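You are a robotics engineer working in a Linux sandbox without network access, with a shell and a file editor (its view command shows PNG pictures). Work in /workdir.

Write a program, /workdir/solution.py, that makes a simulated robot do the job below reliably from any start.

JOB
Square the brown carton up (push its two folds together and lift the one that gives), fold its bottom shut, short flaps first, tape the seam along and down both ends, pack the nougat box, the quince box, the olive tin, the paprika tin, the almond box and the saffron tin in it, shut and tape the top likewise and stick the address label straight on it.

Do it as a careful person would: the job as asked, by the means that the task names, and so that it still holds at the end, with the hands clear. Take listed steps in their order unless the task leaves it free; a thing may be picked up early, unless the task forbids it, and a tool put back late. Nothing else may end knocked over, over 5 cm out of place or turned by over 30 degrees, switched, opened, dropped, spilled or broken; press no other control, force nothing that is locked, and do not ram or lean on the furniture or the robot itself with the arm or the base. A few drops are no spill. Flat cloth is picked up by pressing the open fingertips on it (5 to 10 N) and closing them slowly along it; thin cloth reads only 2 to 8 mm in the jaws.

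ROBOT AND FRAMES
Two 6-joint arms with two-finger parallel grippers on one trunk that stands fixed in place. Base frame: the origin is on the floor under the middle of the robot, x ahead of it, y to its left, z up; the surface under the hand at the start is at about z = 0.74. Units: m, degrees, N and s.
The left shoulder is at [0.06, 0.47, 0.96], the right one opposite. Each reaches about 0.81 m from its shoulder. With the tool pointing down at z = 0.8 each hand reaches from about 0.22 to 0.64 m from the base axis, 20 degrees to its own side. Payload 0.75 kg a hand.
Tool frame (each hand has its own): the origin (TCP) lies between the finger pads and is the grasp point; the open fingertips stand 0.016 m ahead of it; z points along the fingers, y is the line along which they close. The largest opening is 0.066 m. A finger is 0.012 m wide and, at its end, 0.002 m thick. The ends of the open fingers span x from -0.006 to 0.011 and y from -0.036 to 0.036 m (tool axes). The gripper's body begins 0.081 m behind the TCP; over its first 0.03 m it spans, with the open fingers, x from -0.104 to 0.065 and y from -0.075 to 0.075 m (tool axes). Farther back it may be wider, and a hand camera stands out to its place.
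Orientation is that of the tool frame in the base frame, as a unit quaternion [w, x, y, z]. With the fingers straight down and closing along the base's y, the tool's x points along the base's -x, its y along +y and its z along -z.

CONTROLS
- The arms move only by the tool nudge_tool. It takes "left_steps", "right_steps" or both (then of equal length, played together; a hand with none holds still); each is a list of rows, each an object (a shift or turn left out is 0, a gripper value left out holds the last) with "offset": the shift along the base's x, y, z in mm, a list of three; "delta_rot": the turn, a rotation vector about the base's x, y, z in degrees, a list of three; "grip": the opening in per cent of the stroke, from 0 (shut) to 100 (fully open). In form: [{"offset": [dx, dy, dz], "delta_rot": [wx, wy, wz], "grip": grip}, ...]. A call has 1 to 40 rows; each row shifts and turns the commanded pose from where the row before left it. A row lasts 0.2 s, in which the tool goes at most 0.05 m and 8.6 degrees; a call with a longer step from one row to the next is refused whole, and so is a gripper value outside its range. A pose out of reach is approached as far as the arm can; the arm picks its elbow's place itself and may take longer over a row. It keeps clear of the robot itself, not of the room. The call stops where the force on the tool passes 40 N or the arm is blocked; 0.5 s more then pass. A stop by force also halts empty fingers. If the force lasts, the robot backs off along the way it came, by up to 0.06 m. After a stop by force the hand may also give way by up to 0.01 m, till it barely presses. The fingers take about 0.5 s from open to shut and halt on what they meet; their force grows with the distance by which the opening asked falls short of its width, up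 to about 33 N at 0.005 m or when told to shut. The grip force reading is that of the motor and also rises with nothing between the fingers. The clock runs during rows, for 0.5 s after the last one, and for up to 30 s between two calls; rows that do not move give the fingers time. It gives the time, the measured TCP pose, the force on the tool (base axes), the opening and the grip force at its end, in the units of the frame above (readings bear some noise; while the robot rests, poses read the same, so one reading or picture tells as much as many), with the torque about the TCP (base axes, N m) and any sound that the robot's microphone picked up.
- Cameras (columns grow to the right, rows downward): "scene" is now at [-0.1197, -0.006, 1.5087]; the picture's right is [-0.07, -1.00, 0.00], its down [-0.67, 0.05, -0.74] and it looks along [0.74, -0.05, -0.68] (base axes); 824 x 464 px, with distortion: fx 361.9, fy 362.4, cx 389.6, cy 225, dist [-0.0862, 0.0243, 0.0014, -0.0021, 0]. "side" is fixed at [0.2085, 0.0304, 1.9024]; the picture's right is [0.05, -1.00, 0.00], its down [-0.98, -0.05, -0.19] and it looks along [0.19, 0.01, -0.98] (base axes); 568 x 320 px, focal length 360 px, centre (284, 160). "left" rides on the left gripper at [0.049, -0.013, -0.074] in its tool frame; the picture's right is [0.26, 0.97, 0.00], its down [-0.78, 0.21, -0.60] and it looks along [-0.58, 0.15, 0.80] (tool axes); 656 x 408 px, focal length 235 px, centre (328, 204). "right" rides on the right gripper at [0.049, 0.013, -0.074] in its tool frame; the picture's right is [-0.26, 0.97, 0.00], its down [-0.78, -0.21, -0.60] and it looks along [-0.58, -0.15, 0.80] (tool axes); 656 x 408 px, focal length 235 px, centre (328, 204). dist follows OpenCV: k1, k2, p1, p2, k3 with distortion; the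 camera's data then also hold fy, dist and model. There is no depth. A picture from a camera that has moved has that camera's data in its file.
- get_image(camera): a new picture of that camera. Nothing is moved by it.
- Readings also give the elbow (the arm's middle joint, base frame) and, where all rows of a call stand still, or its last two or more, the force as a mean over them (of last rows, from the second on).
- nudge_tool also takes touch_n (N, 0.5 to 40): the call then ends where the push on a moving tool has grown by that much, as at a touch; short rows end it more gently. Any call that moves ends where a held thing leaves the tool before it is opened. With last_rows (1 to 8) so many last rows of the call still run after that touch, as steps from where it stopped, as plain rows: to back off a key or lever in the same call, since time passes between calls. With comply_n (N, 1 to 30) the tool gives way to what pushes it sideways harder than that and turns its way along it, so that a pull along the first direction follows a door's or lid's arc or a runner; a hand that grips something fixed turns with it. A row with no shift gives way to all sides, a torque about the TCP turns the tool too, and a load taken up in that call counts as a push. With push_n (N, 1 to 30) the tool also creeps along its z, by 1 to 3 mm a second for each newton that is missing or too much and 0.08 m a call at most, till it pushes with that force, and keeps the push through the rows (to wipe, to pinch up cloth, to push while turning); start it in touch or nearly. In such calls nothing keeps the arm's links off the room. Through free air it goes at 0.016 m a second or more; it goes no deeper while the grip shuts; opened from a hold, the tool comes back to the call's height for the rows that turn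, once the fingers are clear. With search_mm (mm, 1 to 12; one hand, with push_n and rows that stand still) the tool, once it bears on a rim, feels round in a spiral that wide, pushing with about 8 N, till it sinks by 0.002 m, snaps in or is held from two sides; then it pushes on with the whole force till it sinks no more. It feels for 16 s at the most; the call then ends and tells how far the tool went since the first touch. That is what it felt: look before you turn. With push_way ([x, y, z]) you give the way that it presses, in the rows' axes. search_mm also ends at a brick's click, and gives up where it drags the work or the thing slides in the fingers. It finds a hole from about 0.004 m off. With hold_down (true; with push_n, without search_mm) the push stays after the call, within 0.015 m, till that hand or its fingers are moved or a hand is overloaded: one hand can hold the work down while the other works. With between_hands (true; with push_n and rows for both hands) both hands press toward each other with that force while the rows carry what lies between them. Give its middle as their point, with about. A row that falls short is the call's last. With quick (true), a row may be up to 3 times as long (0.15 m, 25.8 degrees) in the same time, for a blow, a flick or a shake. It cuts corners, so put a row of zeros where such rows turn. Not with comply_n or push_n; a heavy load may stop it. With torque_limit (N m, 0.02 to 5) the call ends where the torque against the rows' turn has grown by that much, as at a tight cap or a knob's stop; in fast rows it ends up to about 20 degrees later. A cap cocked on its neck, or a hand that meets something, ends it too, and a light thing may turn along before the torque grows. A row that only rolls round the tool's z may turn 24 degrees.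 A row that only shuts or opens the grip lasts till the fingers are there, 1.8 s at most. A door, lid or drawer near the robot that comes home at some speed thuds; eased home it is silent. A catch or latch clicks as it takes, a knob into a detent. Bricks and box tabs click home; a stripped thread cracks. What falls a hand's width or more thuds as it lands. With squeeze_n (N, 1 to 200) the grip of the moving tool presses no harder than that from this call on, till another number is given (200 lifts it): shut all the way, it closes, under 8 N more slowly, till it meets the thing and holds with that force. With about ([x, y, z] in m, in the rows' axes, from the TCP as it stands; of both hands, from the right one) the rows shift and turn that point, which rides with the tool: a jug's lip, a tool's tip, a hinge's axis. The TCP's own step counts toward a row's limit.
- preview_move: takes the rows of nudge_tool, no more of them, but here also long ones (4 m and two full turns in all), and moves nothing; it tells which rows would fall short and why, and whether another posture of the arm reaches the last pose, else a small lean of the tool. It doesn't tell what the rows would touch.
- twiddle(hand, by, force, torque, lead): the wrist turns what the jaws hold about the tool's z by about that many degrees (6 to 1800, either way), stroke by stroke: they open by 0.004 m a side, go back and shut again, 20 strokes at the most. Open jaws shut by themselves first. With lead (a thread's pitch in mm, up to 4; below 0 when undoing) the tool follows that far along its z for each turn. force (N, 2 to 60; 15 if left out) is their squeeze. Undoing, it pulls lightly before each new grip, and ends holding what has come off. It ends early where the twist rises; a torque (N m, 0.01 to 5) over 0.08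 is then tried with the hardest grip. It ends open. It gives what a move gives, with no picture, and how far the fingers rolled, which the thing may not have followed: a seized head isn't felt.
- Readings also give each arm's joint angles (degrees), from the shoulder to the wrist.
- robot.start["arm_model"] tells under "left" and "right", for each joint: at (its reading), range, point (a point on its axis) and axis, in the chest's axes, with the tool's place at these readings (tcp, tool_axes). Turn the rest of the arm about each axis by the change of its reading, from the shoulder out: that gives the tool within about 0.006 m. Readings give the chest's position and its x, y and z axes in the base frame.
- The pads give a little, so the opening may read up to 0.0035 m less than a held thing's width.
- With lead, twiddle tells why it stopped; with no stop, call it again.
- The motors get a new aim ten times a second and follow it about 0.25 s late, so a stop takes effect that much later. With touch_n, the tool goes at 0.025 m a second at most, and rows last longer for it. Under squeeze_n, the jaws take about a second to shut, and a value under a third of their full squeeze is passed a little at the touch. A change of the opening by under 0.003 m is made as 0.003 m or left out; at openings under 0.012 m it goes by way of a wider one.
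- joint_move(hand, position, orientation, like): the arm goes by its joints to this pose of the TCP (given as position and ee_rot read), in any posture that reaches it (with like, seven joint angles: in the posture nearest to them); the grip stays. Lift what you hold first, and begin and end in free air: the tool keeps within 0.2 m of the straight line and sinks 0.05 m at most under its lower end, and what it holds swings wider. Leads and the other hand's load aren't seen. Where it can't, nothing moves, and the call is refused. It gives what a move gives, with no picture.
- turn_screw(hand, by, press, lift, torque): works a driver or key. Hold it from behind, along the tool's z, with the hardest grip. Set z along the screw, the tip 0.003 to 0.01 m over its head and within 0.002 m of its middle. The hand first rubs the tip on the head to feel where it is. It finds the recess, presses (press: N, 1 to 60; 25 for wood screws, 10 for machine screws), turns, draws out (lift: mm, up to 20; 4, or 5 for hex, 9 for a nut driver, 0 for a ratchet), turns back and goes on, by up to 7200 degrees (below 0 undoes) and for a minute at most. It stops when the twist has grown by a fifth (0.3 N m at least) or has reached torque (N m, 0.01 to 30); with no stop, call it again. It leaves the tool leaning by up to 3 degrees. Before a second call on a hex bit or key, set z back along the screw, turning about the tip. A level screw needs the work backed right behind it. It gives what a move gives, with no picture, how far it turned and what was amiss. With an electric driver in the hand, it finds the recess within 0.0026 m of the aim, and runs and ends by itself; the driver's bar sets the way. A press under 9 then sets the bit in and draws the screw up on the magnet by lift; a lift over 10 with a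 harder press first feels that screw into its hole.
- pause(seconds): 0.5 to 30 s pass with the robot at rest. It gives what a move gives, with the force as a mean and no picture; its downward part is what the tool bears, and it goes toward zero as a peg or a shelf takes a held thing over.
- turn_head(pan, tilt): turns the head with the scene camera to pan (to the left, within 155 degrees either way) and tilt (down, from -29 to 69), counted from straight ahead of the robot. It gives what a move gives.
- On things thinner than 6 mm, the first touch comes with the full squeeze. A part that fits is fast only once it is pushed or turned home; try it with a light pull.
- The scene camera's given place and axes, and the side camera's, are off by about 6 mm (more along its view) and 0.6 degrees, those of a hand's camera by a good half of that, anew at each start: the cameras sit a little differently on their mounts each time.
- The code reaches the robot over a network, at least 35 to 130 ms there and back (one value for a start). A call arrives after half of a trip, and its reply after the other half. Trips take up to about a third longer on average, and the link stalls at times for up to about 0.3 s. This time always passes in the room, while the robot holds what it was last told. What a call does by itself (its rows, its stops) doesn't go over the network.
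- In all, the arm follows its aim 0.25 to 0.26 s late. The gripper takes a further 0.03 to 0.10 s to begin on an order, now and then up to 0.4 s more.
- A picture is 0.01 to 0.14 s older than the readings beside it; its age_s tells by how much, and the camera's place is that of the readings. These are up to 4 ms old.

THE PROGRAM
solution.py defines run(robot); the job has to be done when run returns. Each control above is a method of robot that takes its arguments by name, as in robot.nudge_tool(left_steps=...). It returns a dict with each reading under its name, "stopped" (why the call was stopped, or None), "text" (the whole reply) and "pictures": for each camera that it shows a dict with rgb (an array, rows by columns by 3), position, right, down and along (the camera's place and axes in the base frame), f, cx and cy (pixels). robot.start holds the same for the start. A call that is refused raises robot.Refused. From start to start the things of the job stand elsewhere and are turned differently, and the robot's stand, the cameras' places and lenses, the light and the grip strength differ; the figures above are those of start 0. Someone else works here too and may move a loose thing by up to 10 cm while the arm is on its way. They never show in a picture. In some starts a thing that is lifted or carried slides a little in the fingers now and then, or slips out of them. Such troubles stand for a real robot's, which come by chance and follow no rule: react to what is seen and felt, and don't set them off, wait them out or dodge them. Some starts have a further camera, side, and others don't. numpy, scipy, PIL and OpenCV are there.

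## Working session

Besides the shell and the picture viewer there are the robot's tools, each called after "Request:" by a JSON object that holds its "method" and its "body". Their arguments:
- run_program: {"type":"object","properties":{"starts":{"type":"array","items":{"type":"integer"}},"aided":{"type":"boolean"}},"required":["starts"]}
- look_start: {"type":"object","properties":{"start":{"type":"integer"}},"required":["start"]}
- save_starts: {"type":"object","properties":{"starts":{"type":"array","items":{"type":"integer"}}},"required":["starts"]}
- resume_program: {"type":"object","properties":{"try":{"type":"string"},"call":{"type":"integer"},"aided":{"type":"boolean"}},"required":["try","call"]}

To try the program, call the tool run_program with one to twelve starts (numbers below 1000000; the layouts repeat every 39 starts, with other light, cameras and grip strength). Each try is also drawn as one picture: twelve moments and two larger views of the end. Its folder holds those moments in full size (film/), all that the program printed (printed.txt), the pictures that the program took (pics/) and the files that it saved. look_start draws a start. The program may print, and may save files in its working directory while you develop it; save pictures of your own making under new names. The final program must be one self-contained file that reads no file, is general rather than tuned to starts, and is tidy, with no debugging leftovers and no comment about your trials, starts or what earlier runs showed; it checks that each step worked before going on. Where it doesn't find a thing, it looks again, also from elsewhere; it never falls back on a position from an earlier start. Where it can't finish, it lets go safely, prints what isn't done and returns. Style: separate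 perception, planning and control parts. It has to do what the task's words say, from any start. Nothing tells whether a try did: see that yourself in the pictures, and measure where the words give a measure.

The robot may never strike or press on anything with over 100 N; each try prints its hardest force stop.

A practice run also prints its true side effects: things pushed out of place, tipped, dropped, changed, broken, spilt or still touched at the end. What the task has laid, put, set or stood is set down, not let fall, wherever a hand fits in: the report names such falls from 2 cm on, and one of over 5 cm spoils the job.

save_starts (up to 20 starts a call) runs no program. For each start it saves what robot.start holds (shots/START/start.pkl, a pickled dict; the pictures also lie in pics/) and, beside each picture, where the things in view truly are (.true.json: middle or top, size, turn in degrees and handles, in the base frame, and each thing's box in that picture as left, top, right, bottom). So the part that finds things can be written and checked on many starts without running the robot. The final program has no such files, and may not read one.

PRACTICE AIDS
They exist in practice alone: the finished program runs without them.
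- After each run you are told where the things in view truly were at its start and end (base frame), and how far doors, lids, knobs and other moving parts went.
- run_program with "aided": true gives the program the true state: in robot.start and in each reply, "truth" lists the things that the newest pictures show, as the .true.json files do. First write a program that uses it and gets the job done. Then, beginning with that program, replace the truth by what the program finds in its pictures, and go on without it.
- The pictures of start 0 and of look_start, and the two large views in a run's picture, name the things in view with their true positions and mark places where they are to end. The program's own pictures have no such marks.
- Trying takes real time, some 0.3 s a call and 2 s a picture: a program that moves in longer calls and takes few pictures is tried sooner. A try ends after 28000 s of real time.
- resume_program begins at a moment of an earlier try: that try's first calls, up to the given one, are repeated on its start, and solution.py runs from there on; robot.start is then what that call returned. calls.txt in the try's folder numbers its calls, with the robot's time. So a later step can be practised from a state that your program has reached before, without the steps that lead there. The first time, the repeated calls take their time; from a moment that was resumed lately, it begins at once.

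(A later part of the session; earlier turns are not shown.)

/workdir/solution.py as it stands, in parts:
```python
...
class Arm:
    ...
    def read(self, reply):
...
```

```bash
cd /workdir && wc src/*.py && cat src/*.py > solution.py && python3 -m pyflakes solution.py; python3 -c "import ast;ast.parse(open('solution.py').read())"; grep -n -i "trial\|start [0-9]\|run [0-9]\|debug\|todo\|open(\|pickle\|truth" solution.py
```

```text
   212   1001   6900 src/a_base.py
   353   2444  19127 src/b_vision.py
   432   2803  21666 src/c_things.py
    90    523   4696 src/d_eyes.py
   782   5944  40543 src/e_plan.py
   259   1368  11681 src/f_ctrl.py
   900   4092  42952 src/g_job.py
  3028  18175 147565 total
2475:                higher += self.pop_open(higher)
2482:    def pop_open(self, higher):
python3.13: No module named pyflakes
```

```bash
cd /workdir && cat src/a_base.py src/g_job.py | head -c 29000
```

```text
"""Squares a flat carton up, shuts and tapes it, packs it, and labels it, with two soft arms."""
import contextlib
import functools
import itertools

import cv2
import numpy as np
from scipy.spatial.transform import Rotation

# ======================================================================================
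# Geometry and the arms' kinematics (metres and degrees)
# ======================================================================================

X, Y, Z = np.eye(3)
HANDS = ("left", "right")


class Failure(Exception):
    """A step cannot be done."""


def vec(*values):
    return np.array(values, float)


def norm(v):
    return float(np.linalg.norm(v))


def unit(v):
    return np.asarray(v, float) / max(norm(v), 1e-12)


def cross(a, b):
    return vec(a[1] * b[2] - a[2] * b[1], a[2] * b[0] - a[0] * b[2], a[0] * b[1] - a[1] * b[0])


def cosd(a):
    return np.cos(np.radians(a))


def sind(a):
    return np.sin(np.radians(a))


def atan2d(y, x):
    return np.degrees(np.arctan2(y, x))


def wrap(a, period=360.0):
    return (a + period / 2) % period - period / 2


def heading(yaw):
    return vec(cosd(yaw), sind(yaw), 0)


def rot_x(a):
    c, s = cosd(a), sind(a)
    return np.array([[1, 0, 0], [0, c, -s], [0, s, c]])


def rot_y(a):
    c, s = cosd(a), sind(a)
    return np.array([[c, 0, s], [0, 1, 0], [-s, 0, c]])


def rot_z(a):
    c, s = cosd(a), sind(a)
    return np.array([[c, -s, 0], [s, c, 0], [0, 0, 1]])


def from_rotvec(w):
    return Rotation.from_rotvec(np.radians(w)).as_matrix()


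def to_rotvec(R):
    return np.degrees(Rotation.from_matrix(R).as_rotvec())


def rot(axis, angle):
    return from_rotvec(unit(axis) * angle)


def frame(z, y=None, x=None):
    """Axes with this z, and with y or x as near as can be to the one given."""
    z = unit(z)
    if y is not None:
        y = unit(y - z * (y @ z))
        return np.column_stack([cross(y, z), y, z])
    x = unit(x - z * (x @ z))
    return np.column_stack([x, cross(z, x), z])


class Pose:
    """A place p and axes R."""

    def __init__(self, p, R):
        self.p, self.R = np.asarray(p, float), R

    def __matmul__(self, other):
        if isinstance(other, Pose):
            return Pose(self.p + self.R @ other.p, self.R @ other.R)
        return np.asarray(other, float) @ self.R.T + self.p

    def __add__(self, shift):
        return Pose(self.p + shift, self.R)

    def __sub__(self, shift):
        return Pose(self.p - shift, self.R)

    def inverse(self):
        return Pose(-self.R.T @ self.p, self.R.T)

    def turned(self, R, about):
        return Pose(about + R @ (self.p - about), R @ self.R)

    def gap(self, other):
        return norm(other.p - self.p), norm(to_rotvec(other.R @ self.R.T))

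    def towards(self, other, part):
        turn = from_rotvec(to_rotvec(other.R @ self.R.T) * part)
        return Pose(self.p + (other.p - self.p) * part, turn @ self.R)


UPPER_ARM, FOREARM, HAND_LENGTH, ELBOW_SKEW = 0.3058, 0.300, 0.1997, 11.28
SHOULDER = {"left": vec(0.06, 0.47, 0.96), "right": vec(0.06, -0.47, 0.96)}
MIRROR = {"left": -1, "right": 1}
JOINT_RANGE = np.array([[-175, 175], [-104, 70], [2, 178], [-175, 175], [-105, 126], [-175, 175]], float)
JOINT_SLACK = vec(0, 0, 0, 0, 0, 7)  # a roll that falls so far short does no harm
WRIST_TO_TOOL = np.array([[0, 0, 1], [0, 1, 0], [-1, 0, 0]], float)
TIP = 0.016
DOWN = frame(-Z, y=Y)


def arm_chain(hand, q):
    """The tool's pose, the elbow, the wrist and the six joint axes."""
    m = MIRROR[hand]
    R1 = rot_z(m * q[0])
    R2 = R1 @ rot_y(q[1] + ELBOW_SKEW - 90)
    R3 = R2 @ rot_y(q[2] - ELBOW_SKEW)
    R4 = R3 @ rot_x(m * q[3])
    R6 = R4 @ rot_y(q[4]) @ rot_x(m * q[5])
    elbow = SHOULDER[hand] + R2[:, 0] * UPPER_ARM
    wrist = elbow + R3[:, 0] * FOREARM
    axes = np.array([m * Z, R1[:, 1], R1[:, 1], m * R3[:, 0], R4[:, 1], m * R6[:, 0]])
    return Pose(wrist + R6[:, 0] * HAND_LENGTH, R6 @ WRIST_TO_TOOL), elbow, wrist, axes


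def forward(hand, q):
    return arm_chain(hand, q)[0]


def inverse(hand, pose, near=None):
    """Joint angles for a pose (elbow up), continuing from `near`; None out of reach."""
    m = MIRROR[hand]
    d = pose.p - pose.R[:, 2] * HAND_LENGTH - SHOULDER[hand]
    span = norm(d)
    if not 0.1 < span < UPPER_ARM + FOREARM - 1e-4:
        return None
    swing = atan2d(d[1], d[0])
    bend = np.degrees(np.arccos((span ** 2 - UPPER_ARM ** 2 - FOREARM ** 2) / (2 * UPPER_ARM * FOREARM)))
    rise = atan2d(d[2], np.hypot(d[0], d[1])) + atan2d(FOREARM * sind(bend), UPPER_ARM + FOREARM * cosd(bend))
    M = (rot_z(swing) @ rot_y(bend - rise)).T @ pose.R @ WRIST_TO_TOOL.T
    q = vec(m * swing, 90 - rise - ELBOW_SKEW, bend + ELBOW_SKEW, m * atan2d(M[1, 0], -M[2, 0]),
            np.degrees(np.arccos(np.clip(M[0, 0], -1, 1))), m * atan2d(M[0, 1], M[0, 2]))
    if near is None:
        return q
    flipped = q * vec(1, 1, 1, 1, -1, 1) + vec(0, 0, 0, 180, 0, 180)
    return min((near + wrap(c - near) for c in (q, flipped)), key=lambda c: norm(c - near))


def flip(q):
    """The wrist's other posture for the same pose."""
    return wrap(q * vec(1, 1, 1, 1, -1, 1) + vec(0, 0, 0, 180, 0, 180))


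def joint_path(hand, start, end):
    """Even steps by the joints."""
    marks = [forward(hand, start + (end - start) * k / 4) for k in range(5)]
    longest = max(max(np.array(m.gap(n)) / (0.036, 6.5)) for m, n in zip(marks, marks[1:]))
    count = int(np.ceil(max(4 * longest, np.abs(end - start).max() / 9, 1e-6)))
    return [start + (end - start) * (k + 1) / count for k in range(count)]


def joint_margin(q):
    if q is None:
        return -99.0
    return float((np.minimum(q - JOINT_RANGE[:, 0], JOINT_RANGE[:, 1] - q) + JOINT_SLACK).min())


def at_tips(point, R, ahead=TIP):
    """The tool's pose that has the middle between the fingertips at this point."""
    return Pose(point - R[:, 2] * ahead, R)


@functools.cache
def hand_balls(opening):
    """The hand as balls (x, y, z, radius) in the tool's axes."""
    fingers = [(0.0025, side * (opening / 2 + 0.7 * r - 0.004), z, r) for side in (-1, 1)
               for z, r in zip(np.linspace(0.009, -0.066, 8), np.linspace(0.008, 0.023, 8))]
    rail = [(0, y, -0.1, 0.027) for y in (-0.055, -0.025, 0.025, 0.055)]
    cameras = [(-0.078, 0, -0.105, 0.032), (-0.04, 0, -0.12, 0.022), (0.048, 0, -0.095, 0.021)]
    return np.array(fingers + rail + cameras + [(0, 0, -0.135, 0.038), (0, 0, -0.175, 0.036)])


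def arm_balls(hand, q, opening, load=None):
    """The hand, the balls of its load if any, and the arm's links."""
    tool, elbow, wrist, _ = arm_chain(hand, q)
    balls = hand_balls(round(opening, 3)) if load is None else np.r_[hand_balls(round(opening, 3)), load]
    links = np.r_[np.linspace(wrist, elbow, 8), np.linspace(elbow, SHOULDER[hand], 7)[1:]]
    return np.r_[np.c_[tool @ balls[:, :3], balls[:, 3]], np.c_[links, np.full(len(links), 0.045)]]


# ======================================================================================
# Control: moving about, looking, and keeping track of the things
# ======================================================================================

SURE, PLAIN = 0.45, 0.7
MOVED = 0.015
END_ON = 0.018  # the least slip of the tape gun that shows while its handle points at the head


class Slipped(Failure):
    """A thing no longer sits in the hand as it should."""


class Worker:
    """The robot with its eyes, and what it knows of the room."""

    def __init__(self, robot):
        self.robot, self.body, self.eyes, self.room = robot, Body(robot), Eyes(robot.start), Room()
        self.arms = self.body.arms
        self.loads, self.taken = dict.fromkeys(HANDS), dict.fromkeys(HANDS)
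        self.carton = self.gun = self.gun_found = self.label = None
        self.grip = GUN_GRIP
        self.goods, self.piles, self.overview = {}, dict(EMPTY), None

    def balls(self, hand):
        arm = self.arms[hand]
        return arm_balls(hand, arm.q + arm.zero, arm.opening, self.loads[hand])

    def gap_at(self, hand, but=(), opening=None):
        """A function that tells how much room a list of postures of this arm has."""
        other, opening = self.balls(OTHER[hand]), self.arms[hand].opening if opening is None else opening

        def gap(postures):
            balls = np.concatenate([arm_balls(hand, q, opening, self.loads[hand]) for q in postures])
            return min(self.room.gaps(balls, but).min(), 1 if OTHER[hand] in but else between(balls, other).min())
        return gap

    def go_to(self, hand, q, opening=None, **options):
        """Takes an arm round everything to this posture."""
        arm = self.arms[hand]
        gap_at = self.gap_at(hand, opening=max(arm.opening, opening or 0))
        for _ in range(3):
            way = route(hand, arm.wanted + arm.zero, q, gap_at)
            if self.carrying(self.body.travel({hand: way}, grip=None if opening is None else {hand: opening}, **options)):
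                return
        raise Failure(f"the {hand} arm is held up on its way")

    def park(self, *hands):
        for hand in hands:
            self.go_to(hand, PARK[hand])

    def approach(self, hand, strokes, opening=None, flips=(False,), but=()):
        """Takes the hand to the start of the best of these strokes, and returns that."""
        gap_at = self.gap_at(hand, ("carton", "table", *but), opening)
        margin, index, q = best_stroke(hand, strokes, gap_at, self.arms[hand].q, flips)
        if margin < -25:
            raise Failure(f"the {hand} hand has no room to work")
        self.go_to(hand, q, opening)
        return strokes[index]

    def line_up(self, plan, see, openings, flips=None, but=()):
        """Takes the hands to where their strokes begin, and looks whether the thing is still in its place.

        plan() gives the strokes that each hand may choose from; see() tells how far the thing has moved.
        """
        for _ in range(4):
            ways = plan()
            chosen = {h: self.approach(h, strokes, openings[h], (flips or {}).get(h, (False,)), (*ways, *but))
                      for h, strokes in ways.items()}
            if see() < MOVED:
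                return {h: most_like(chosen[h], strokes) for h, strokes in plan().items()}
        raise Failure("the thing does not stay in its place")

    def follow(self, strokes, first=0, last=None, **options):
        """Goes through some stops of each hand's stroke; False if the hands were held up."""
        stops = {h: stroke[first:last] for h, stroke in strokes.items()}
        return self.carrying(self.body.move({h: [pose for pose, _ in s] for h, s in stops.items()},
                                            {h: [push for _, push in s] for h, s in stops.items()}, **options))

    def carrying(self, outcome):
        """Passes the outcome of a move on, unless a hand has lost its load in it."""
        for hand, arm in self.arms.items():
            if self.loads[hand] is not None and (arm.opening < 0.012 or not outcome and self.body.grip(hand, 0) < 0.012):
                self.loads[hand] = self.taken[hand] = None
                raise Slipped(f"the {hand} hand has lost what it held")
        return outcome

    def work(self, strokes, first=0, last=None, step=0.008, **options):
        """Likewise, in touch with something."""
        return self.follow(strokes, first, last, step=step, free=False, **options)

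    def back_off(self, hand, *offsets):
        """The hand stops pressing and goes through these offsets from where it is."""
        return self.follow({hand: [stop(self.arms[hand].goal + offset) for offset in (0 * Z, *offsets)]}, step=0.015)

    def withdraw(self, *hands):
        """The hands stop pressing and draw back, upward along their fingers."""
        tools = {h: self.arms[h].goal for h in hands}
        self.follow({h: [stop(tool + (Z * 0.5 - tool.R[:, 2]) * back) for back in (0, 0.05)] for h, tool in tools.items()}, step=0.012)

    def grasp(self, strokes, force, load=None):
        """Shuts the hand on a thing, at stop 2 of its stroke."""
        (hand, stroke), = strokes.items()
        self.body.grip(hand, 0, squeeze_n=force)
        self.loads[hand], self.taken[hand] = load, stroke

    def release(self, hand, opening):
        self.loads[hand] = self.taken[hand] = None
        self.body.grip(hand, opening)

    def let_go(self):
        """Puts back what the hands hold, and takes them out of the way."""
        for hand in reversed(HANDS):
            with contextlib.suppress(Failure, self.robot.Refused):
                self.back_off(hand, Z * 0.04)
            with contextlib.suppress(Failure, self.robot.Refused):
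                if self.taken[hand]:
                    strokes = {hand: self.taken[hand][::-1]}
                    self.approach(hand, [strokes[hand]], flips=(False, True), but=set(self.room.things) - {"platform"})
                    self.work(strokes, 1, -2)
                    self.release(hand, self.arms[hand].opening + 0.014)
                    self.follow(strokes, -2)
                self.park(hand)

    def hold(self, seconds):
        self.body.take(self.robot.pause(seconds=seconds))

    def look(self, name="scene", hiding=HANDS):
        picture = self.robot.get_image(camera=name)["pictures"][name]
        read = {h: arm.q for h, arm in self.arms.items()}
        return self.eyes.view(name, picture, read, np.concatenate([self.balls(h) for h in hiding]))

    def look_over_table(self):
        """The leaflet is left out, whose print is like that of the goods."""
        return self.look().cover(self.room.things["leaflet"])

    def look_closely(self, hand, points, height=0.2, offsets=(0.05, 0.12), aside=0):
        """A picture of these points by the hand's camera."""
        postures = viewpoints(hand, self.eyes.mounts[hand], np.atleast_2d(points), (height, height + 0.05), offsets,
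                              self.gap_at(hand), aside)
        if not postures:
            raise Failure(f"the {hand} camera finds no place to look from")
        self.go_to(hand, min(postures, key=lambda q: norm(q - self.arms[hand].q)), rest=1)
        return self.look(hand)

    def idle_hand(self):
        return min(HANDS, key=lambda h: norm(self.arms[h].push) + bool(self.taken[h]))

    def seek(self, name, find, view, hand, middle):
        """What find makes of the view or, if that is not sure, of what the hand sees from above."""
        thing, score = find(view)
        for height in (0.33, 0.24):
            if score < SURE:
                thing, score = max((thing, score), find(self.look_closely(hand, middle, height)), key=lambda item: item[1])
        if score < SURE / 2:
            raise Failure(f"the {name} is not to be seen")
        return thing

    def note_carton(self, carton):
        self.carton, self.room.things["carton"] = carton, carton.parts()

    def note_gun(self, gun):
        self.gun, self.room.things["gun"] = gun, whole_gun(gun)

    def note_feeder(self, parts):
        self.label, self.room.things["feeder"] = parts[0], parts

    def note_goods(self, name, box):
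        self.goods[name], self.room.things[name] = box, [box]

    def see_carton(self, flaps=None, radius=0.02):
        """Looks at the carton; returns how far it is from where it was expected."""
        expected, view = self.carton, self.look()
        carton, backing = find_carton(expected, view, radius, flaps)
        if backing < PLAIN:
            carton, backing = max((carton, backing), *(find_carton(expected, view, other, flaps) for other in (0.004, 0.13)),
                                  key=lambda item: item[1])
        if backing < SURE / 2:
            carton = self.seek("carton", lambda v: find_carton(expected, v, 0.13, flaps), self.look(), self.idle_hand(), expected.middle)
        self.note_carton(carton)
        return carton.gap(expected)

    def see_which(self, *expected):
        """Notes the carton as the first of these that the picture bears out about as well as any."""
        view = self.look()
        for radius in (0.04, 0.15):
            found = [find_carton(guess, view, radius) for guess in expected]
            best = max(backing for _, backing in found)
            if best > 0.75:
                break
        self.note_carton(next(carton for carton, backing in found if backing > best - 0.05))
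        return self.carton

    def see_lying_carton(self):
        self.note_carton(find_lying_carton(self.carton, self.look())[0])

    def see_gun(self):
        expected = self.gun @ GUN_CENTRE
        gun, score = find_gun(self.look(), expected, 0.13)
        if norm(gun @ GUN_CENTRE - expected) < 0.025 or score < SURE:
            return 0
        self.note_gun(gun)
        self.see_gun_closely()
        return norm(gun @ GUN_CENTRE - expected)

    def see_gun_closely(self):
        for _ in range(3):
            middle, view = self.gun @ GUN_CENTRE, self.look_closely("right", self.gun @ GUN_BALLS[:, :3], 0.22)
            gun, backing = gun_close_up(self.gun, view)
            if backing > SURE:
                return self.note_gun(gun)
            self.park("right")
            self.note_gun(self.seek("tape gun", lambda v: find_gun(v, middle, 0.2), self.look(), "right", middle))

    def goods_but(self, name):
        return [box for other, box in self.goods.items() if other != name]

    def see_goods(self, name):
        expected = self.goods[name]
        box, score = box_close_up(expected, self.look("left"), self.goods_but(name))
        if score < SURE:
            box, score = find_goods(name, self.look_over_table(), expected.pose.p, 0.15, expected.pose.p[2] - expected.half[2],
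                                    2 * expected.half)
        self.note_goods(name, box)
        return norm(box.pose.p - expected.pose.p) + 0.0005 * abs(wrap(yaw_of(box.pose) - yaw_of(expected.pose), 180))

    def see_feeder_closely(self):
        middle = self.label.pose.p
        view = self.look_closely("right", middle, 0.2)
        self.note_feeder(self.seek("label feeder", lambda v: find_feeder([v], middle, 0.13), view, "right", middle))

    def see_feeder(self):
        parts, backing = feeder_close_up(self.label, self.look("right"))
        if backing < SURE:
            self.see_feeder_closely()
            return MOVED
        self.note_feeder(parts)
        return 0

    def see_gun_in_hand(self, on_lid=False, least=0):
        """Notes how the gun sits in the jaws now, if its roller has moved by more than least."""
        tool = self.arms["right"].pose
        expected = tool @ self.grip.inverse()
        gun, score = find_held_gun(expected, self.grip.p, self.look(hiding=("left",)), self.carton.parts())
        if score > 0.5 and norm(gun.p - expected.p) > least:
            gap = gun.p[2] - self.carton.top[2] - ROLLER
            self.grip = (gun - Z * min(gap, 0.004) * on_lid).inverse() @ tool
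        self.check_grip()

    def check_grip(self):
        if self.grip.p[2] > GUN_GRIP.p[2] + 0.014 or self.grip.gap(GUN_GRIP)[1] > 16:
            raise Slipped("the tape gun does not sit right in the hand")


# ======================================================================================
# Control: the steps of the job
# ======================================================================================

def one_way(strokes):
    return {hand: [stroke] for hand, stroke in strokes.items()}


def both(value):
    return dict.fromkeys(HANDS, value)


class Job(Worker):
    """Each step checks its own result, and raises Failure if it cannot be had."""

    def survey(self):
        """Finds the things, and from the flat carton the errors of cameras and joints."""
        self.room.things["unknown"] = [block((0, -1, 0), (1, 1, 0.82))]
        self.park(*HANDS)
        self.body.take(self.robot.turn_head(pan=0, tilt=52))
        view = self.look()
        for _ in range(3):
            carton = self.seek("flat carton", find_flat_carton, view, "left", vec(0.42, 0.05, TABLE))
            views = [view] + [v for hand in HANDS for v in self.look_around(hand, carton.middle)] + [self.look()]
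            view = views[-1]
            if norm(find_flat_carton(view)[0].middle - carton.middle) < 0.004:
                break
        carton, _ = self.eyes.calibrate(carton, views)
        turned = by_its_creases(carton, views)
        carton = carton if turned is carton else self.eyes.calibrate(turned, views)[0]
        self.note_carton(carton.moved((*carton.numbers[:2], wrap(carton.yaw + 90) - 90)))
        for hand in HANDS:
            self.arms[hand].zero = self.eyes.zero(hand)
        self.find_the_rest(self.look())
        del self.room.things["unknown"]
        self.see_gun_closely()
        self.gun_found, self.room.gun_home = self.gun, gun_place(self.room, self.gun, self.carton)
        if self.room.gun_home is not self.gun:
            self.move_gun()
        self.park(*HANDS)

    def look_around(self, hand, target):
        postures = viewpoints(hand, self.eyes.mounts[hand], target[None], (0.26, 0.34), (0.08, 0.2), self.gap_at(hand))
        views = []
        for q in shortest_tour(self.arms[hand].q, self.eyes.telling_postures(hand, postures[::len(postures) // 60 or 1], 8)):
            self.go_to(hand, q, rest=1)
            views.append(self.look(hand))
        self.park(hand)
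        return views

    def find_the_rest(self, view):
        leaflet, score = find_leaflet(view)
        if score > 0.6:
            self.room.things["leaflet"] = leaflet
        view.cover(self.room.things["leaflet"])
        board = self.room.things["board"] = self.seek("board", find_board, view, "left", vec(0.48, 0.38, TABLE))
        middle = board[0].pose.p
        for name in GOODS:
            self.note_goods(name, self.seek(name, lambda v: find_goods(name, v, middle, 0.17, TABLE + BOARD[2], on=board[0]),
                                            view, "left", middle))
        middle = vec(0.43, -0.28, TABLE)
        self.note_gun(self.seek("tape gun", lambda v: find_gun(v, middle, 0.22), view, "right", middle))
        middle = vec(0.48, -0.45, TABLE)
        self.note_feeder(self.seek("label feeder", lambda v: find_feeder([v], middle, 0.18), view, "right", middle))

    def lay_ready(self):
        """Drags the flat carton to where both its folds can be pushed."""
        for _ in range(7):
            goal = squaring_place(self.room, self.carton)
            if self.carton.gap(goal) < MOVED:
                return

            def next_place():
                return part_way(self.carton, goal, 50 / max(abs(goal.yaw - self.carton.yaw), 50))

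            strokes = self.line_up(lambda: one_way(dragging(self.carton, next_place())), self.see_carton, both(0))
            self.follow(strokes, 1, 2)
            self.work(strokes, 2, -2)
            self.follow(strokes, -2)
            self.note_carton(next_place())
            self.see_carton(radius=0.06)

    def square_up(self):
        higher = 0
        for _ in range(8):
            if self.carton.corner > 25:
                self.take_folds()
                self.overbend(15)
            else:
                self.lay_ready()
                higher += self.pop_open(higher)
            self.park(*HANDS)
            self.see_lying_carton()
            if self.carton.corner > 80:
                return
        raise Failure("the carton does not stay square")

    def pop_open(self, higher):
        """Opens the flat carton; if its fold does not give, returns how much higher the right hand is to meet it next time."""
        strokes = self.line_up(lambda: one_way(popping(self.carton, higher)), self.see_carton, both(0.066))
        self.follow(strokes, 1, 2)
        self.body.settle(*HANDS)
        self.follow(strokes, 2, 3)
        self.work(strokes, 3, 4, step=0.005)
        self.work(strokes, 4, 5, step=0.005)
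        span = norm(self.arms["left"].pose.p - self.arms["right"].pose.p)
        for i in range(5, len(strokes["left"])):
            self.work(strokes, i, i + 1, step=0.005)
            given = norm(self.arms["left"].pose.p - self.arms["right"].pose.p) < span - 0.008
            if given:
                break
        self.work(squeezing(self.carton, [(35, 0.003, 6), (45, 0.003, 5)]), turn=3)
        if find_carton(popped(self.carton), self.look(), 0.03)[1] > 0.6:
            self.overbend(15)
            return 0
        self.work({hand: stroke[4:2:-1] for hand, stroke in strokes.items()})
        self.withdraw(*HANDS)
        return -0.0015 if given else 0.0015

    def take_folds(self):
        def plan():
            strokes = squeezing(self.carton, [(self.carton.corner, lead, 0) for lead in (-0.017, 0.002)])
            return {hand: [led_in(stroke, Z * 0.05)] for hand, stroke in strokes.items()}

        self.work(self.line_up(plan, self.see_carton, both(0.066)), 1)

    def overbend(self, seconds):
        """Holds the carton well past square, so that it springs back to square."""
        start = max(55, self.carton.corner)
        self.work(squeezing(self.carton, [(a, 0.002, 3) for a in np.linspace(start, 138, 9)]), step=0.012, turn=4)
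        self.hold(seconds)
        back = squeezing(self.carton, [(a, 0.003, 0) for a in np.linspace(125, start + 10, 6)] + [(start, 0, 0), (start, -0.02, 0)])
        self.work(back, step=0.012, turn=4)
        self.body.move({hand: self.arms[hand].goal + Z * 0.1 for hand in HANDS})
        self.note_carton(Carton(*(self.carton.middle - self.carton.u * 0.02 * cosd(self.carton.corner))[:2], self.carton.yaw, 90, LYING))

    def stand_up(self):
        """Stands the carton with its bottom up."""
        for _ in range(3):
            lying, goal = self.carton, folding_place(self.room, self.carton)
            strokes = self.line_up(lambda: {"right": standing_up(self.carton, goal)}, self.see_carton, {"right": 0.04})
            self.follow(strokes, 1, 2, step=0.015)
            self.work(strokes, 2, 3, step=0.005, grip={"right": 0}, rest=2)
            self.work(strokes, 3, -1, step=0.03)
            self.body.grip("right", 0.03)
            self.follow(strokes, -1)
            self.note_carton(goal)
            self.park("right")
            if self.see_which(goal.opened(), goal, lying).stance == ON_FLAPS:
                return
        raise Failure("the carton does not stand")

    def shift(self, hand, goal):
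        strokes = self.line_up(lambda: {hand: shifting(self.carton, goal)}, self.see_carton, {hand: 0.03})
        self.follow(strokes, 1, 2)
        self.body.grip(hand, 0, squeeze_n=200)
        self.work(strokes, 2, -1, step=0.015)
        self.body.grip(hand, 0.03)
        self.follow(strokes, -1)

    def clasp(self, goal):
        strokes = self.line_up(lambda: {h: clasping(self.carton, goal, h) for h in HANDS}, self.see_carton, both(0.048),
                               both((False, True)))
        self.follow(strokes, 1, 2)
        self.body.settle(*HANDS)
        self.work(strokes, 2, -2, turn=2)
        self.follow(strokes, -2)

    def bring_to(self, place, yaw):
        """Slides the standing carton till it is where this planner wants it, its x pointing about this way."""
        for _ in range(4):
            self.note_carton(self.carton.facing(yaw))
            goal = self.carton.moved(place(self.room, self.carton).numbers[:3])
            if self.carton.gap(goal) < 0.012:
                return
            hands, goal = sliding(self.room, self.carton, goal)
            if hands == HANDS:
                self.clasp(goal)
            else:
                self.shift(hands[0], goal)
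            self.note_carton(goal)
            self.park(*HANDS)
            self.see_carton(radius=0.04)

    def true_up(self, tolerance):
        """The flaps pass one another only if the walls stand square."""
        beyond, lack = 4.5, 0
        for _ in range(5):
            if abs(SQUARE - self.carton.corner) < tolerance:
                return
            self.bring_to(folding_place, -90)
            before, lack = lack, SQUARE - self.carton.corner
            if before:
                beyond = min(beyond + abs(lack), 40) if lack * before > 0 else 1
            strokes = self.line_up(lambda: {h: truing(self.carton, h, beyond) for h in HANDS}, self.see_carton, both(0.046),
                                   both((False, True)))
            self.follow(strokes, 1, 2)
            self.body.settle(*HANDS)
            self.work(strokes, 2, 4, step=0.005)
            self.follow(strokes, 4)
            self.park(*HANDS)
            self.see_which(*(self.carton.opened(corner) for corner in (90, 82, self.carton.corner)))

    def fold_short_flaps(self, more=0):
        """One that stays too high is folded again, that much deeper."""
        bottom = self.carton.stance == ON_FLAPS
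        for more in range(more, more + 13, 4):
            if bottom:
                self.true_up(1.2)
                self.bring_to(folding_place, -90)
            strokes = self.line_up(lambda: {h: [overfolding(self.carton, h, more)] for h in HANDS}, self.see_ca
```

```bash
cd /workdir && sed -n '/def fold_short_flaps/,$p' src/g_job.py
```

```text
    def fold_short_flaps(self, more=0):
        """One that stays too high is folded again, that much deeper."""
        bottom = self.carton.stance == ON_FLAPS
        for more in range(more, more + 13, 4):
            if bottom:
                self.true_up(1.2)
                self.bring_to(folding_place, -90)
            strokes = self.line_up(lambda: {h: [overfolding(self.carton, h, more)] for h in HANDS}, self.see_carton,
                                   both(0.03 * bottom))
            self.follow(strokes, 1, 2)
            self.body.settle(*HANDS)
            self.work(strokes, 2, 9, step=0.006)
            self.body.insist(*HANDS)
            self.hold(15)
            self.work(strokes, 9, -1, step=0.01)
            self.follow(strokes, -1)
            self.park(*HANDS)
            self.see_which(*(self.carton.with_flaps({FAR: far, NEAR: near}) for far in (83, 0) for near in (83, 0)),
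                           *(self.carton.opened(corner) for corner in (60, 75) if bottom))
            self.see_carton({FAR: (-20, 92), NEAR: (-20, 92)})
            if min(self.carton.flaps[[FAR, NEAR]]) > SHUT_ENOUGH[self.carton.stance] - more / 2:
                return
        raise Failure("the short flaps do not stay folded")

    def shut_bottom(self):
        self.fold_short_flaps()
        self.shut_long_flaps()

    def fold_long_flaps(self, last):
        """Both at once, which keeps the carton in its place, unless one is well ahead; False if they jam."""
        strokes = self.line_up(lambda: {h: closing(self.carton, h, last) for h in HANDS}, self.see_carton, both(0))
        self.follow(strokes, 1, 3)
        self.body.settle(*HANDS)
        left, right = self.carton.flaps[[LEFT, RIGHT]]
        if max(left, right) < max(25, min(left, right) + 18):
            return self.keep_abreast(strokes)
        first, second = HANDS[::1 if left > right else -1]
        held = [stop(strokes[first][-1][0], -Z * 22)] * (last == 90)
        return self.work({first: strokes[first] + held}, 3) and self.keep_abreast({second: strokes[second]})

    def keep_abreast(self, strokes):
        """Folds flaps with as much force as their creases turn out to need, so that no hand lags."""
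        times = 1
        for first, last in ((3, 6), (6, 8), (8, 10), (10, None)):
            if not self.work(harder(strokes, times), first, last):
                return False
            times = np.clip(times * self.body.right.overload, 1, 2.6)
        return True

    def raise_long_flaps(self):
        for _ in range(3):
            if not self.fold_long_flaps(RAISED):
                self.withdraw(*HANDS)
            self.note_carton(self.carton.with_flaps({LEFT: 7, RIGHT: 7}))
            self.park(*HANDS)
            self.see_carton(dict.fromkeys((LEFT, RIGHT), (-90, 30)), 0.04)
            if min(self.carton.flaps[[LEFT, RIGHT]]) > -35:
                return

    def shut_long_flaps(self):
        """Leaves the left hand holding both down."""
        for _ in range(4):
            self.bring_to(taping_station, 33)
            short = self.carton.flaps[[FAR, NEAR]]
            if self.fold_long_flaps(90) and self.body.right.shortfall[2] < 0.006 and self.span_long_flaps():
                return
            self.withdraw(*HANDS)
            self.park(*HANDS)
            self.see_which(*(self.carton.with_flaps(dict(enumerate((short[0], left, short[1], right))))
                             for left in (0, 35) for right in (0, 35)))
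            self.see_carton(dict.fromkeys((LEFT, RIGHT), (-20, 90)))
            if max(self.carton.flaps[[LEFT, RIGHT]]) < sprung_back(self.carton) - 10:
                self.ease_jam()
            elif self.carton.stance == ON_FLAPS:
                self.true_up(1.6)
        raise Failure("the long flaps do not shut")

    def ease_jam(self):
        """Neither long flap got past the short ones, so these are folded flatter."""
        self.note_carton(self.carton.with_flaps(dict.fromkeys((FAR, NEAR), 78)))
        if self.carton.stance == ON_FLAPS:
            return self.fold_short_flaps(4)
        self.bring_to(packing_station, 33)
        self.splay()
        self.fold_short_flaps(4)
        self.raise_long_flaps()

    def span_long_flaps(self):
        """The left hand lets its flap back and takes both over; returns whether it then holds them shut."""
        self.note_carton(self.carton.with_flaps(dict.fromkeys(range(4), 90)))
        left, rest = self.arms["left"].goal, sprung_back(self.carton)
        self.follow({"left": [stop(left + flap_arc(self.carton, a) + Z * 0.02 * (a < rest)) for a in (70, rest + 10, rest - 15)]},
                    step=0.012)
        self.note_carton(self.carton.with_flaps({LEFT: rest + 5}))
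        strokes = {"left": spanning(self.carton)}
        self.approach("left", [strokes["left"]], 0.066, but=("right",))
        self.follow(strokes, 1, 2)
        self.body.settle("left")
        if not self.work(strokes, 2):
            return False
        self.note_carton(self.carton.with_flaps({LEFT: 90}))
        self.back_off("right", Z * 0.05 - self.carton.w * 0.04, Z * 0.08 - self.carton.w * 0.1)
        self.see_carton()
        miss = self.arms["left"].pose.p - spanning(self.carton)[-1][0].p
        return abs(miss @ self.carton.w) < 0.012 and miss[2] < 0.006

    def take_gun(self):
        strokes = self.line_up(lambda: {"right": [fetching_gun(self.gun, gun_grip(self.room, self.gun))]}, self.see_gun,
                               {"right": 0.036}, {"right": (False, True)}, ("gun",))
        self.grip = self.gun.inverse() @ strokes["right"][2][0]
        self.follow(strokes, 1, 2)
        self.body.settle("right")
        self.follow(strokes, 2, 3, step=0.012)
        self.body.settle("right")
        self.grasp(strokes, 200, gun_load(self.grip))
        del self.room.things["gun"]
        self.work(strokes, 3, step=0.02)

    def put_gun_down(self):
        """Lays the gun in its place, if it is still in the hand, and looks where it lies."""
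        arm = self.arms["right"]
        with contextlib.suppress(Slipped):
            if self.loads["right"] is not None:
                strokes = {"right": fetching_gun(self.room.gun_home, self.grip)[::-1]}
                self.approach("right", [strokes["right"]], flips=(False, True))
                self.follow(strokes, 1, 2)
                self.body.settle("right")
                self.work(strokes, 2, 4, step=0.006)
        gun = arm.pose @ self.grip.inverse()
        self.note_gun(lying_gun((*(gun @ GUN_CENTRE)[:2], yaw_of(gun))))
        self.release("right", 0.036)
        self.follow({"right": [stop(arm.goal - arm.goal.R[:, 2] * back + Z * up) for back, up in ((0.035, 0), (0.06, 0.03))]})
        self.see_gun_closely()

    def put_gun_back(self):
        for _ in range(4):
            self.put_gun_down()
            if gun_gap(self.gun, self.room.gun_home) < 0.4:
                return self.park("right")
            with contextlib.suppress(Slipped):
                self.take_gun()
        raise Failure("the tape gun does not come back to its place")

    def move_gun(self):
        with contextlib.suppress(Slipped):
            self.take_gun()
        self.put_gun_back()

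    def roll(self, leg, lead=0, step=0.008):
        holding = self.arms["left"].pose.p
        self.work({"right": taping(self.carton, self.grip, leg, lead=lead)}, step=step)
        if norm(self.arms["left"].pose.p - holding) > 0.012:
            raise Slipped("the carton has given way under the tape gun")

    def steer(self, leg):
        """Puts the roller where this leg ends, however the gun has moved in the jaws."""
        for _ in range(3):
            self.see_gun_in_hand()
            end = taping(self.carton, self.grip, leg)[-1:]
            if norm((end[0][0] @ self.grip.inverse()).p - (self.arms["right"].pose @ self.grip.inverse()).p) < 0.006:
                return
            self.work({"right": end})

    def press_on(self, legs, way, force, lead, most):
        """Leads the roller into an end of the carton, so that the wrist feels it all along; returns how far it is led."""
        arm = self.arms["right"]
        free, lever = arm.twist, cross((arm.pose @ self.grip.inverse()).p - arm.pose.p, way) @ arm.pose.R[:, 2]
        for leg in legs:
            for _ in range(4):
                self.roll(leg, lead)
                lack = force - (free - arm.twist) / lever
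                if -2.5 < lack < 0.8 or lack > 0 and lead >= most:
                    break
                lead = min(lead + np.clip(lack / 350, -0.004, 0.005), most)
        return lead

    def ready_gun(self):
        """Brings the gun over the far end, with a new grip if it slides on the way."""
        for _ in range(5):
            try:
                self.take_gun()
                self.check_grip()
                self.approach("right", [taping(self.carton, self.grip, *TAPING)], but=("left",))
                self.body.settle("right")
                return self.steer("over the far end")
            except Slipped:
                self.put_gun_down()
        raise Failure("the tape gun does not stay in the hand")

    def lay_tape(self):
        """One strip, without lifting the roller."""
        self.roll("behind the far end", step=0.015)
        self.steer("behind the far end")
        self.roll("up the far end", self.press_on(["onto the far end"], -self.carton.u, 5.2, 0.014, 0.018))
        self.see_gun_in_hand(True)
        self.roll("to the left hand")
        self.see_gun_in_hand(True, END_ON)
        self.pin()
        if gapes(self.carton, self.look()):
            raise Slipped("the right flap has come up beside the tape gun")
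        for leg in ("past the middle", "to the near edge"):
            self.roll(leg)
            self.see_gun_in_hand(True, END_ON)
        self.roll("round the near edge")
        self.steer("round the near edge")
        self.press_on([("near end", depth) for depth in NEAR_DEPTHS], self.carton.u, 3.6, 0.009, 0.023)
        self.roll("off", step=0.015)

    def tape(self):
        for _ in range(4):
            self.ready_gun()
            try:
                self.lay_tape()
            except Slipped:
                with contextlib.suppress(Slipped):
                    self.lift_gun_off()
            self.back_off("left", self.carton.w * 0.04 + Z * 0.04)
            self.park("left")
            self.put_gun_back()
            if self.is_taped():
                return
            self.see_carton(dict.fromkeys((LEFT, RIGHT), (10, 90)), 0.04)
            self.shut_long_flaps()
        raise Failure("the tape does not take")

    def lift_gun_off(self):
        roller = (self.arms["right"].pose @ self.grip.inverse()).p - self.carton.top
        out = self.carton.u * np.sign(roller @ self.carton.u) * 0.012 * (roller[2] < 0)
        self.room.things["carton"] = self.carton.with_flaps({LEFT: 35, RIGHT: 35}).parts()
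        self.back_off("right", out, out + Z * (0.06 - roller[2]))

    def is_taped(self):
        """Glare and the carton itself hide parts of the strip from the head, so the hands look at these."""
        moved, view = self.see_carton(radius=0.04), self.look()
        if min(tape_on_lid(self.carton, view, (-0.016, 0, 0.016)), tape_on_end(self.carton, view, NEAR)) < 0.05:
            return False
        if moved > MOVED:
            self.bring_to(taping_station, 33)
        c, places = self.carton, np.linspace(0.032, 0.096, 5)
        if tape_on_lid(c, self.look_at_end("right", -1, (0.1, 0.07, 0.13), 0.024), -places) < 0.12:
            return False
        view = self.look_at_end("left", 1, (0.165, 0.07, 0.09), 0.064)
        return tape_on_lid(c, view, places) > 0.12 and tape_on_end(c, view, FAR) > 0.1

    def look_at_end(self, hand, way, eye, depth):
        """A picture of one half of the lid, and of its end wall down to this depth."""
        c = self.carton
        points = [c.top + c.u * way * along + c.w * aside - Z * down
                  for along, down in ((0.03, 0), (0.109, depth / 2), (0.109, depth)) for aside in (-0.055, 0, 0.055)]
        view = self.look_closely(hand, points, eye[2], (0.02, 0.05), way * (c.u * eye[0] + c.w * eye[1]))
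        self.park(hand)
        return view

    def pin(self):
        """The left hand makes way for the tape gun."""
        left = self.arms["left"].goal
        self.follow({"left": [stop(left), stop(left + Z * 0.015 + self.carton.w * 0.03), pinning(self.carton)[0]]})
        self.body.grip("left", 0.012)
        self.see_carton()
        self.work({"left": pinning(self.carton)}, 1)

    def turn_over(self):
        for _ in range(3):
            self.bring_to(packing_station, 33)
            goal = packing_station(self.room, self.carton)
            strokes = self.line_up(lambda: one_way(turning_over(self.carton, goal)), self.see_carton,
                                   {"left": 0.066, "right": 0}, {"left": (True,)})
            self.follow(strokes, 1, 2)
            self.body.settle(*HANDS)
            self.work(strokes, 2, 4, step=0.004)
            self.work(strokes, 4, -3, step=0.012, turn=5)
            self.follow(strokes, -3)
            self.park(*HANDS)
            if self.see_which(Carton(*goal.numbers[:3], 180 - self.carton.corner, UPRIGHT), self.carton).stance == UPRIGHT:
                return self.see_carton(dict.fromkeys(range(4), (-24, 24)))
        raise Failure("the carton does not turn over")

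    def splay(self):
        strokes = self.line_up(lambda: {h: [splaying(self.carton, h)] for h in HANDS}, self.see_carton, both(0.03))
        self.follow(strokes, 1, 2)
        self.body.settle(*HANDS)
        self.work(strokes, 2, 11)
        self.body.insist(*HANDS)
        self.hold(4)
        self.work(strokes, 11, -1, step=0.012)
        self.follow(strokes, -1)
        self.note_carton(self.carton.with_flaps({LEFT: -73, RIGHT: -73}))
        self.park(*HANDS)
        self.see_carton({LEFT: (-110, 20), RIGHT: (-110, 20)})

    def take_goods(self, name):
        width = 2 * self.goods[name].half[1]
        strokes = self.line_up(lambda: {"left": picking(name, self.goods[name])}, lambda: self.see_goods(name),
                               {"left": min(width + 0.018, 0.066)}, but=(name,))
        self.follow(strokes, 1, 2)
        self.body.settle("left")
        if self.see_goods(name) > MOVED:
            self.follow(strokes, 0, 1)
            raise Slipped(f"the {name} has been moved")
        self.follow(strokes, 2, 3, step=0.012)
        self.grasp(strokes, 10, goods_load(name, self.goods[name].half))
        del self.room.things[name]
        self.follow(strokes, 3, step=0.02)

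    def stow(self, name):
        """If its own spot is blocked, it goes onto the lowest pile."""
        half, arm = self.goods[name].half, self.arms["left"]
        for spot in [STOWAGE[name][0]] * 2 + [STOWAGE["nougat box"][0]] * 2:
            strokes = self.line_up(lambda: {"left": [stowing(name, half, self.carton, spot, self.piles)]}, self.see_carton, {"left": None})
            self.body.settle("left")
            self.follow(strokes, 1, 2, step=0.02)
            self.work(strokes, 2, 4, step=0.01)
            if norm(arm.pose.p - strokes["left"][3][0].p) < 0.012 or arm.pose.p[2] < self.carton.top[2] - 0.025:
                self.release("left", 2 * half[1] + 0.008)
                self.follow(strokes, 4, step=0.02)
                self.piles[spot] += 2 * half[2]
                return
            self.follow(strokes, 5, step=0.02)
        raise Failure(f"the {name} does not go in")

    def find_dropped(self, name):
        """It may have come to lie on any face; returns whether that is outside the carton."""
        self.park("left")
        before, self.overview, box, middle = self.overview, self.look_over_table(), self.goods[name], self.carton.middle
        place, score = find_moved_goods(name, box, self.overview, before, (box.pose.p + middle) / 2), 0
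        point, board = vec(*place[:2], TABLE + BOARD[2]), self.room.things["board"][0]
        if Box(self.carton.pose, (LENGTH / 2, WIDTH / 2, HEIGHT / 2)).distance(point[None])[0] > 0.005:
            self.note_goods(name, lying_box(2 * box.half, foot_at(place, board))(place)[0])
            space = block(point - (0.03, 0.03, 0), point + (0.03, 0.03, 0.06)).corners()
            views = [self.look_closely("left", space, 0.15, (0.02, 0.05), Y * side) for side in (0.08, -0.08)]
            box, score = box_on_any_face(name, place, board, self.overview, views, self.goods_but(name))
            self.note_goods(name, box)
        if score < SURE:
            _, inside = find_goods(name, self.look_closely("left", middle, 0.3), middle, 0.09, TABLE + 0.015)
            if max(score, inside) < SURE / 2:
                raise Failure(f"the {name} is not to be seen")
            if inside > score + 0.1:
                self.room.things.pop(name, None)
                return False
        return True

    def lay_flat(self, name, home):
        box = self.goods[name]
        strokes = {"left": self.approach("left", tipping(box, self.taken["left"][2][0], home), but=("board",))}
        self.follow(strokes, 1, 2, step=0.02)
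        self.body.settle("left")
        self.work(strokes, 2, 3, step=0.005)
        self.release("left", 2 * box.half[1] + 0.012)
        self.follow(strokes, 3, step=0.015)

    def pack(self, name):
        home = self.goods[name]
        for _ in range(8):
            with contextlib.suppress(Slipped):
                self.take_goods(name)
                if not too_tall(name, self.goods[name]):
                    return self.stow(name)
                self.lay_flat(name, home)
            if not self.find_dropped(name):
                return
        raise Failure(f"the {name} does not stay in the hand")

    def pack_all(self):
        self.splay()
        self.overview = self.look_over_table()
        for name in GOODS:
            self.pack(name)
            del self.goods[name]
        self.park("left")

    def shut_top(self):
        self.fold_short_flaps()
        self.raise_long_flaps()
        self.shut_long_flaps()

    def take_label(self):
        """Returns how the label lies in the hand: which side is up, and how far it is turned."""
        self.see_feeder_closely()
        for _ in range(4):
            strokes = self.line_up(lambda: {"right": peeling(self.label)}, self.see_feeder, {"right": 0.03},
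                                   {"right": (False, True)}, ("feeder",))
            self.follow(strokes, 1, 2)
            self.body.settle("right")
            self.follow(strokes, 2, 3, step=0.01)
            self.body.settle("right")
            tool = self.arms["right"].pose
            self.grasp(strokes, 200)
            self.work(strokes, 3, 4, step=0.006)
            self.follow(strokes, 4, step=0.015)
            self.park("right")
            if not is_white(self.look(), self.label.pose @ (X * 0.02)):
                return np.sign(tool.R[2, 1]), wrap(atan2d(tool.R[1, 2], tool.R[0, 2]) - yaw_of(self.label.pose))
            self.release("right", 0.03)
        raise Failure("the label does not come off")

    def stick_label(self):
        side, skew = self.take_label()
        strokes = self.line_up(lambda: {"right": laying(self.carton, side, skew)}, self.see_carton, {"right": None},
                               {"right": (False, True)})
        self.follow(strokes, 1, 2)
        self.body.settle("right")
        self.work(strokes, 2, 6, step=0.005)
        self.approach("left", [dabbing(self.carton, 0.02)], 0.02, but=("right",))
        self.work({"left": dabbing(self.carton, 0.02)}, 1, 4, step=0.005)
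        self.release("right", 0.008)
        self.work(strokes, 6, 7, step=0.005)
        self.follow(strokes, 7)
        self.work({"left": dabbing(self.carton, 0.02)}, 4)
        for along in (-0.03, -0.018, 0.008, 0.03):
            self.work({"left": dabbing(self.carton, along)}, 1)
        self.back_off("left", Z * 0.03)
        self.park(*HANDS)
        if not is_white(self.look(), self.carton.top + self.carton.w * LABEL_ASIDE + self.carton.u * 0.01):
            raise Failure("the label is not on the lid")

    def return_gun(self):
        """A gun that was laid aside goes back to where it was found."""
        if gun_gap(self.gun, self.gun_found) > 0.75:
            self.room.gun_home = self.gun_found
            self.bring_to(clear_of_gun, 33)
            self.move_gun()

    def steps(self):
        return [("finding the things", self.survey), ("squaring the carton up", self.square_up),
                ("standing it bottom up", self.stand_up), ("folding the bottom shut", self.shut_bottom),
                ("taping the bottom", self.tape), ("turning the carton over", self.turn_over),
                ("packing the goods", self.pack_all), ("folding the top shut", self.shut_top),
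                ("taping the top", self.tape), ("sticking the label on", self.stick_label),
                ("putting the tape gun back", self.return_gun)]


def run(robot):
    job = Job(robot)
    steps = job.steps()
    try:
        while steps:
            steps[0][1]()
            del steps[0]
    except Exception as failure:
        job.let_go()
        print(f"Stopped because {failure}. Not done: {', '.join(name for name, _ in steps)}.")
```

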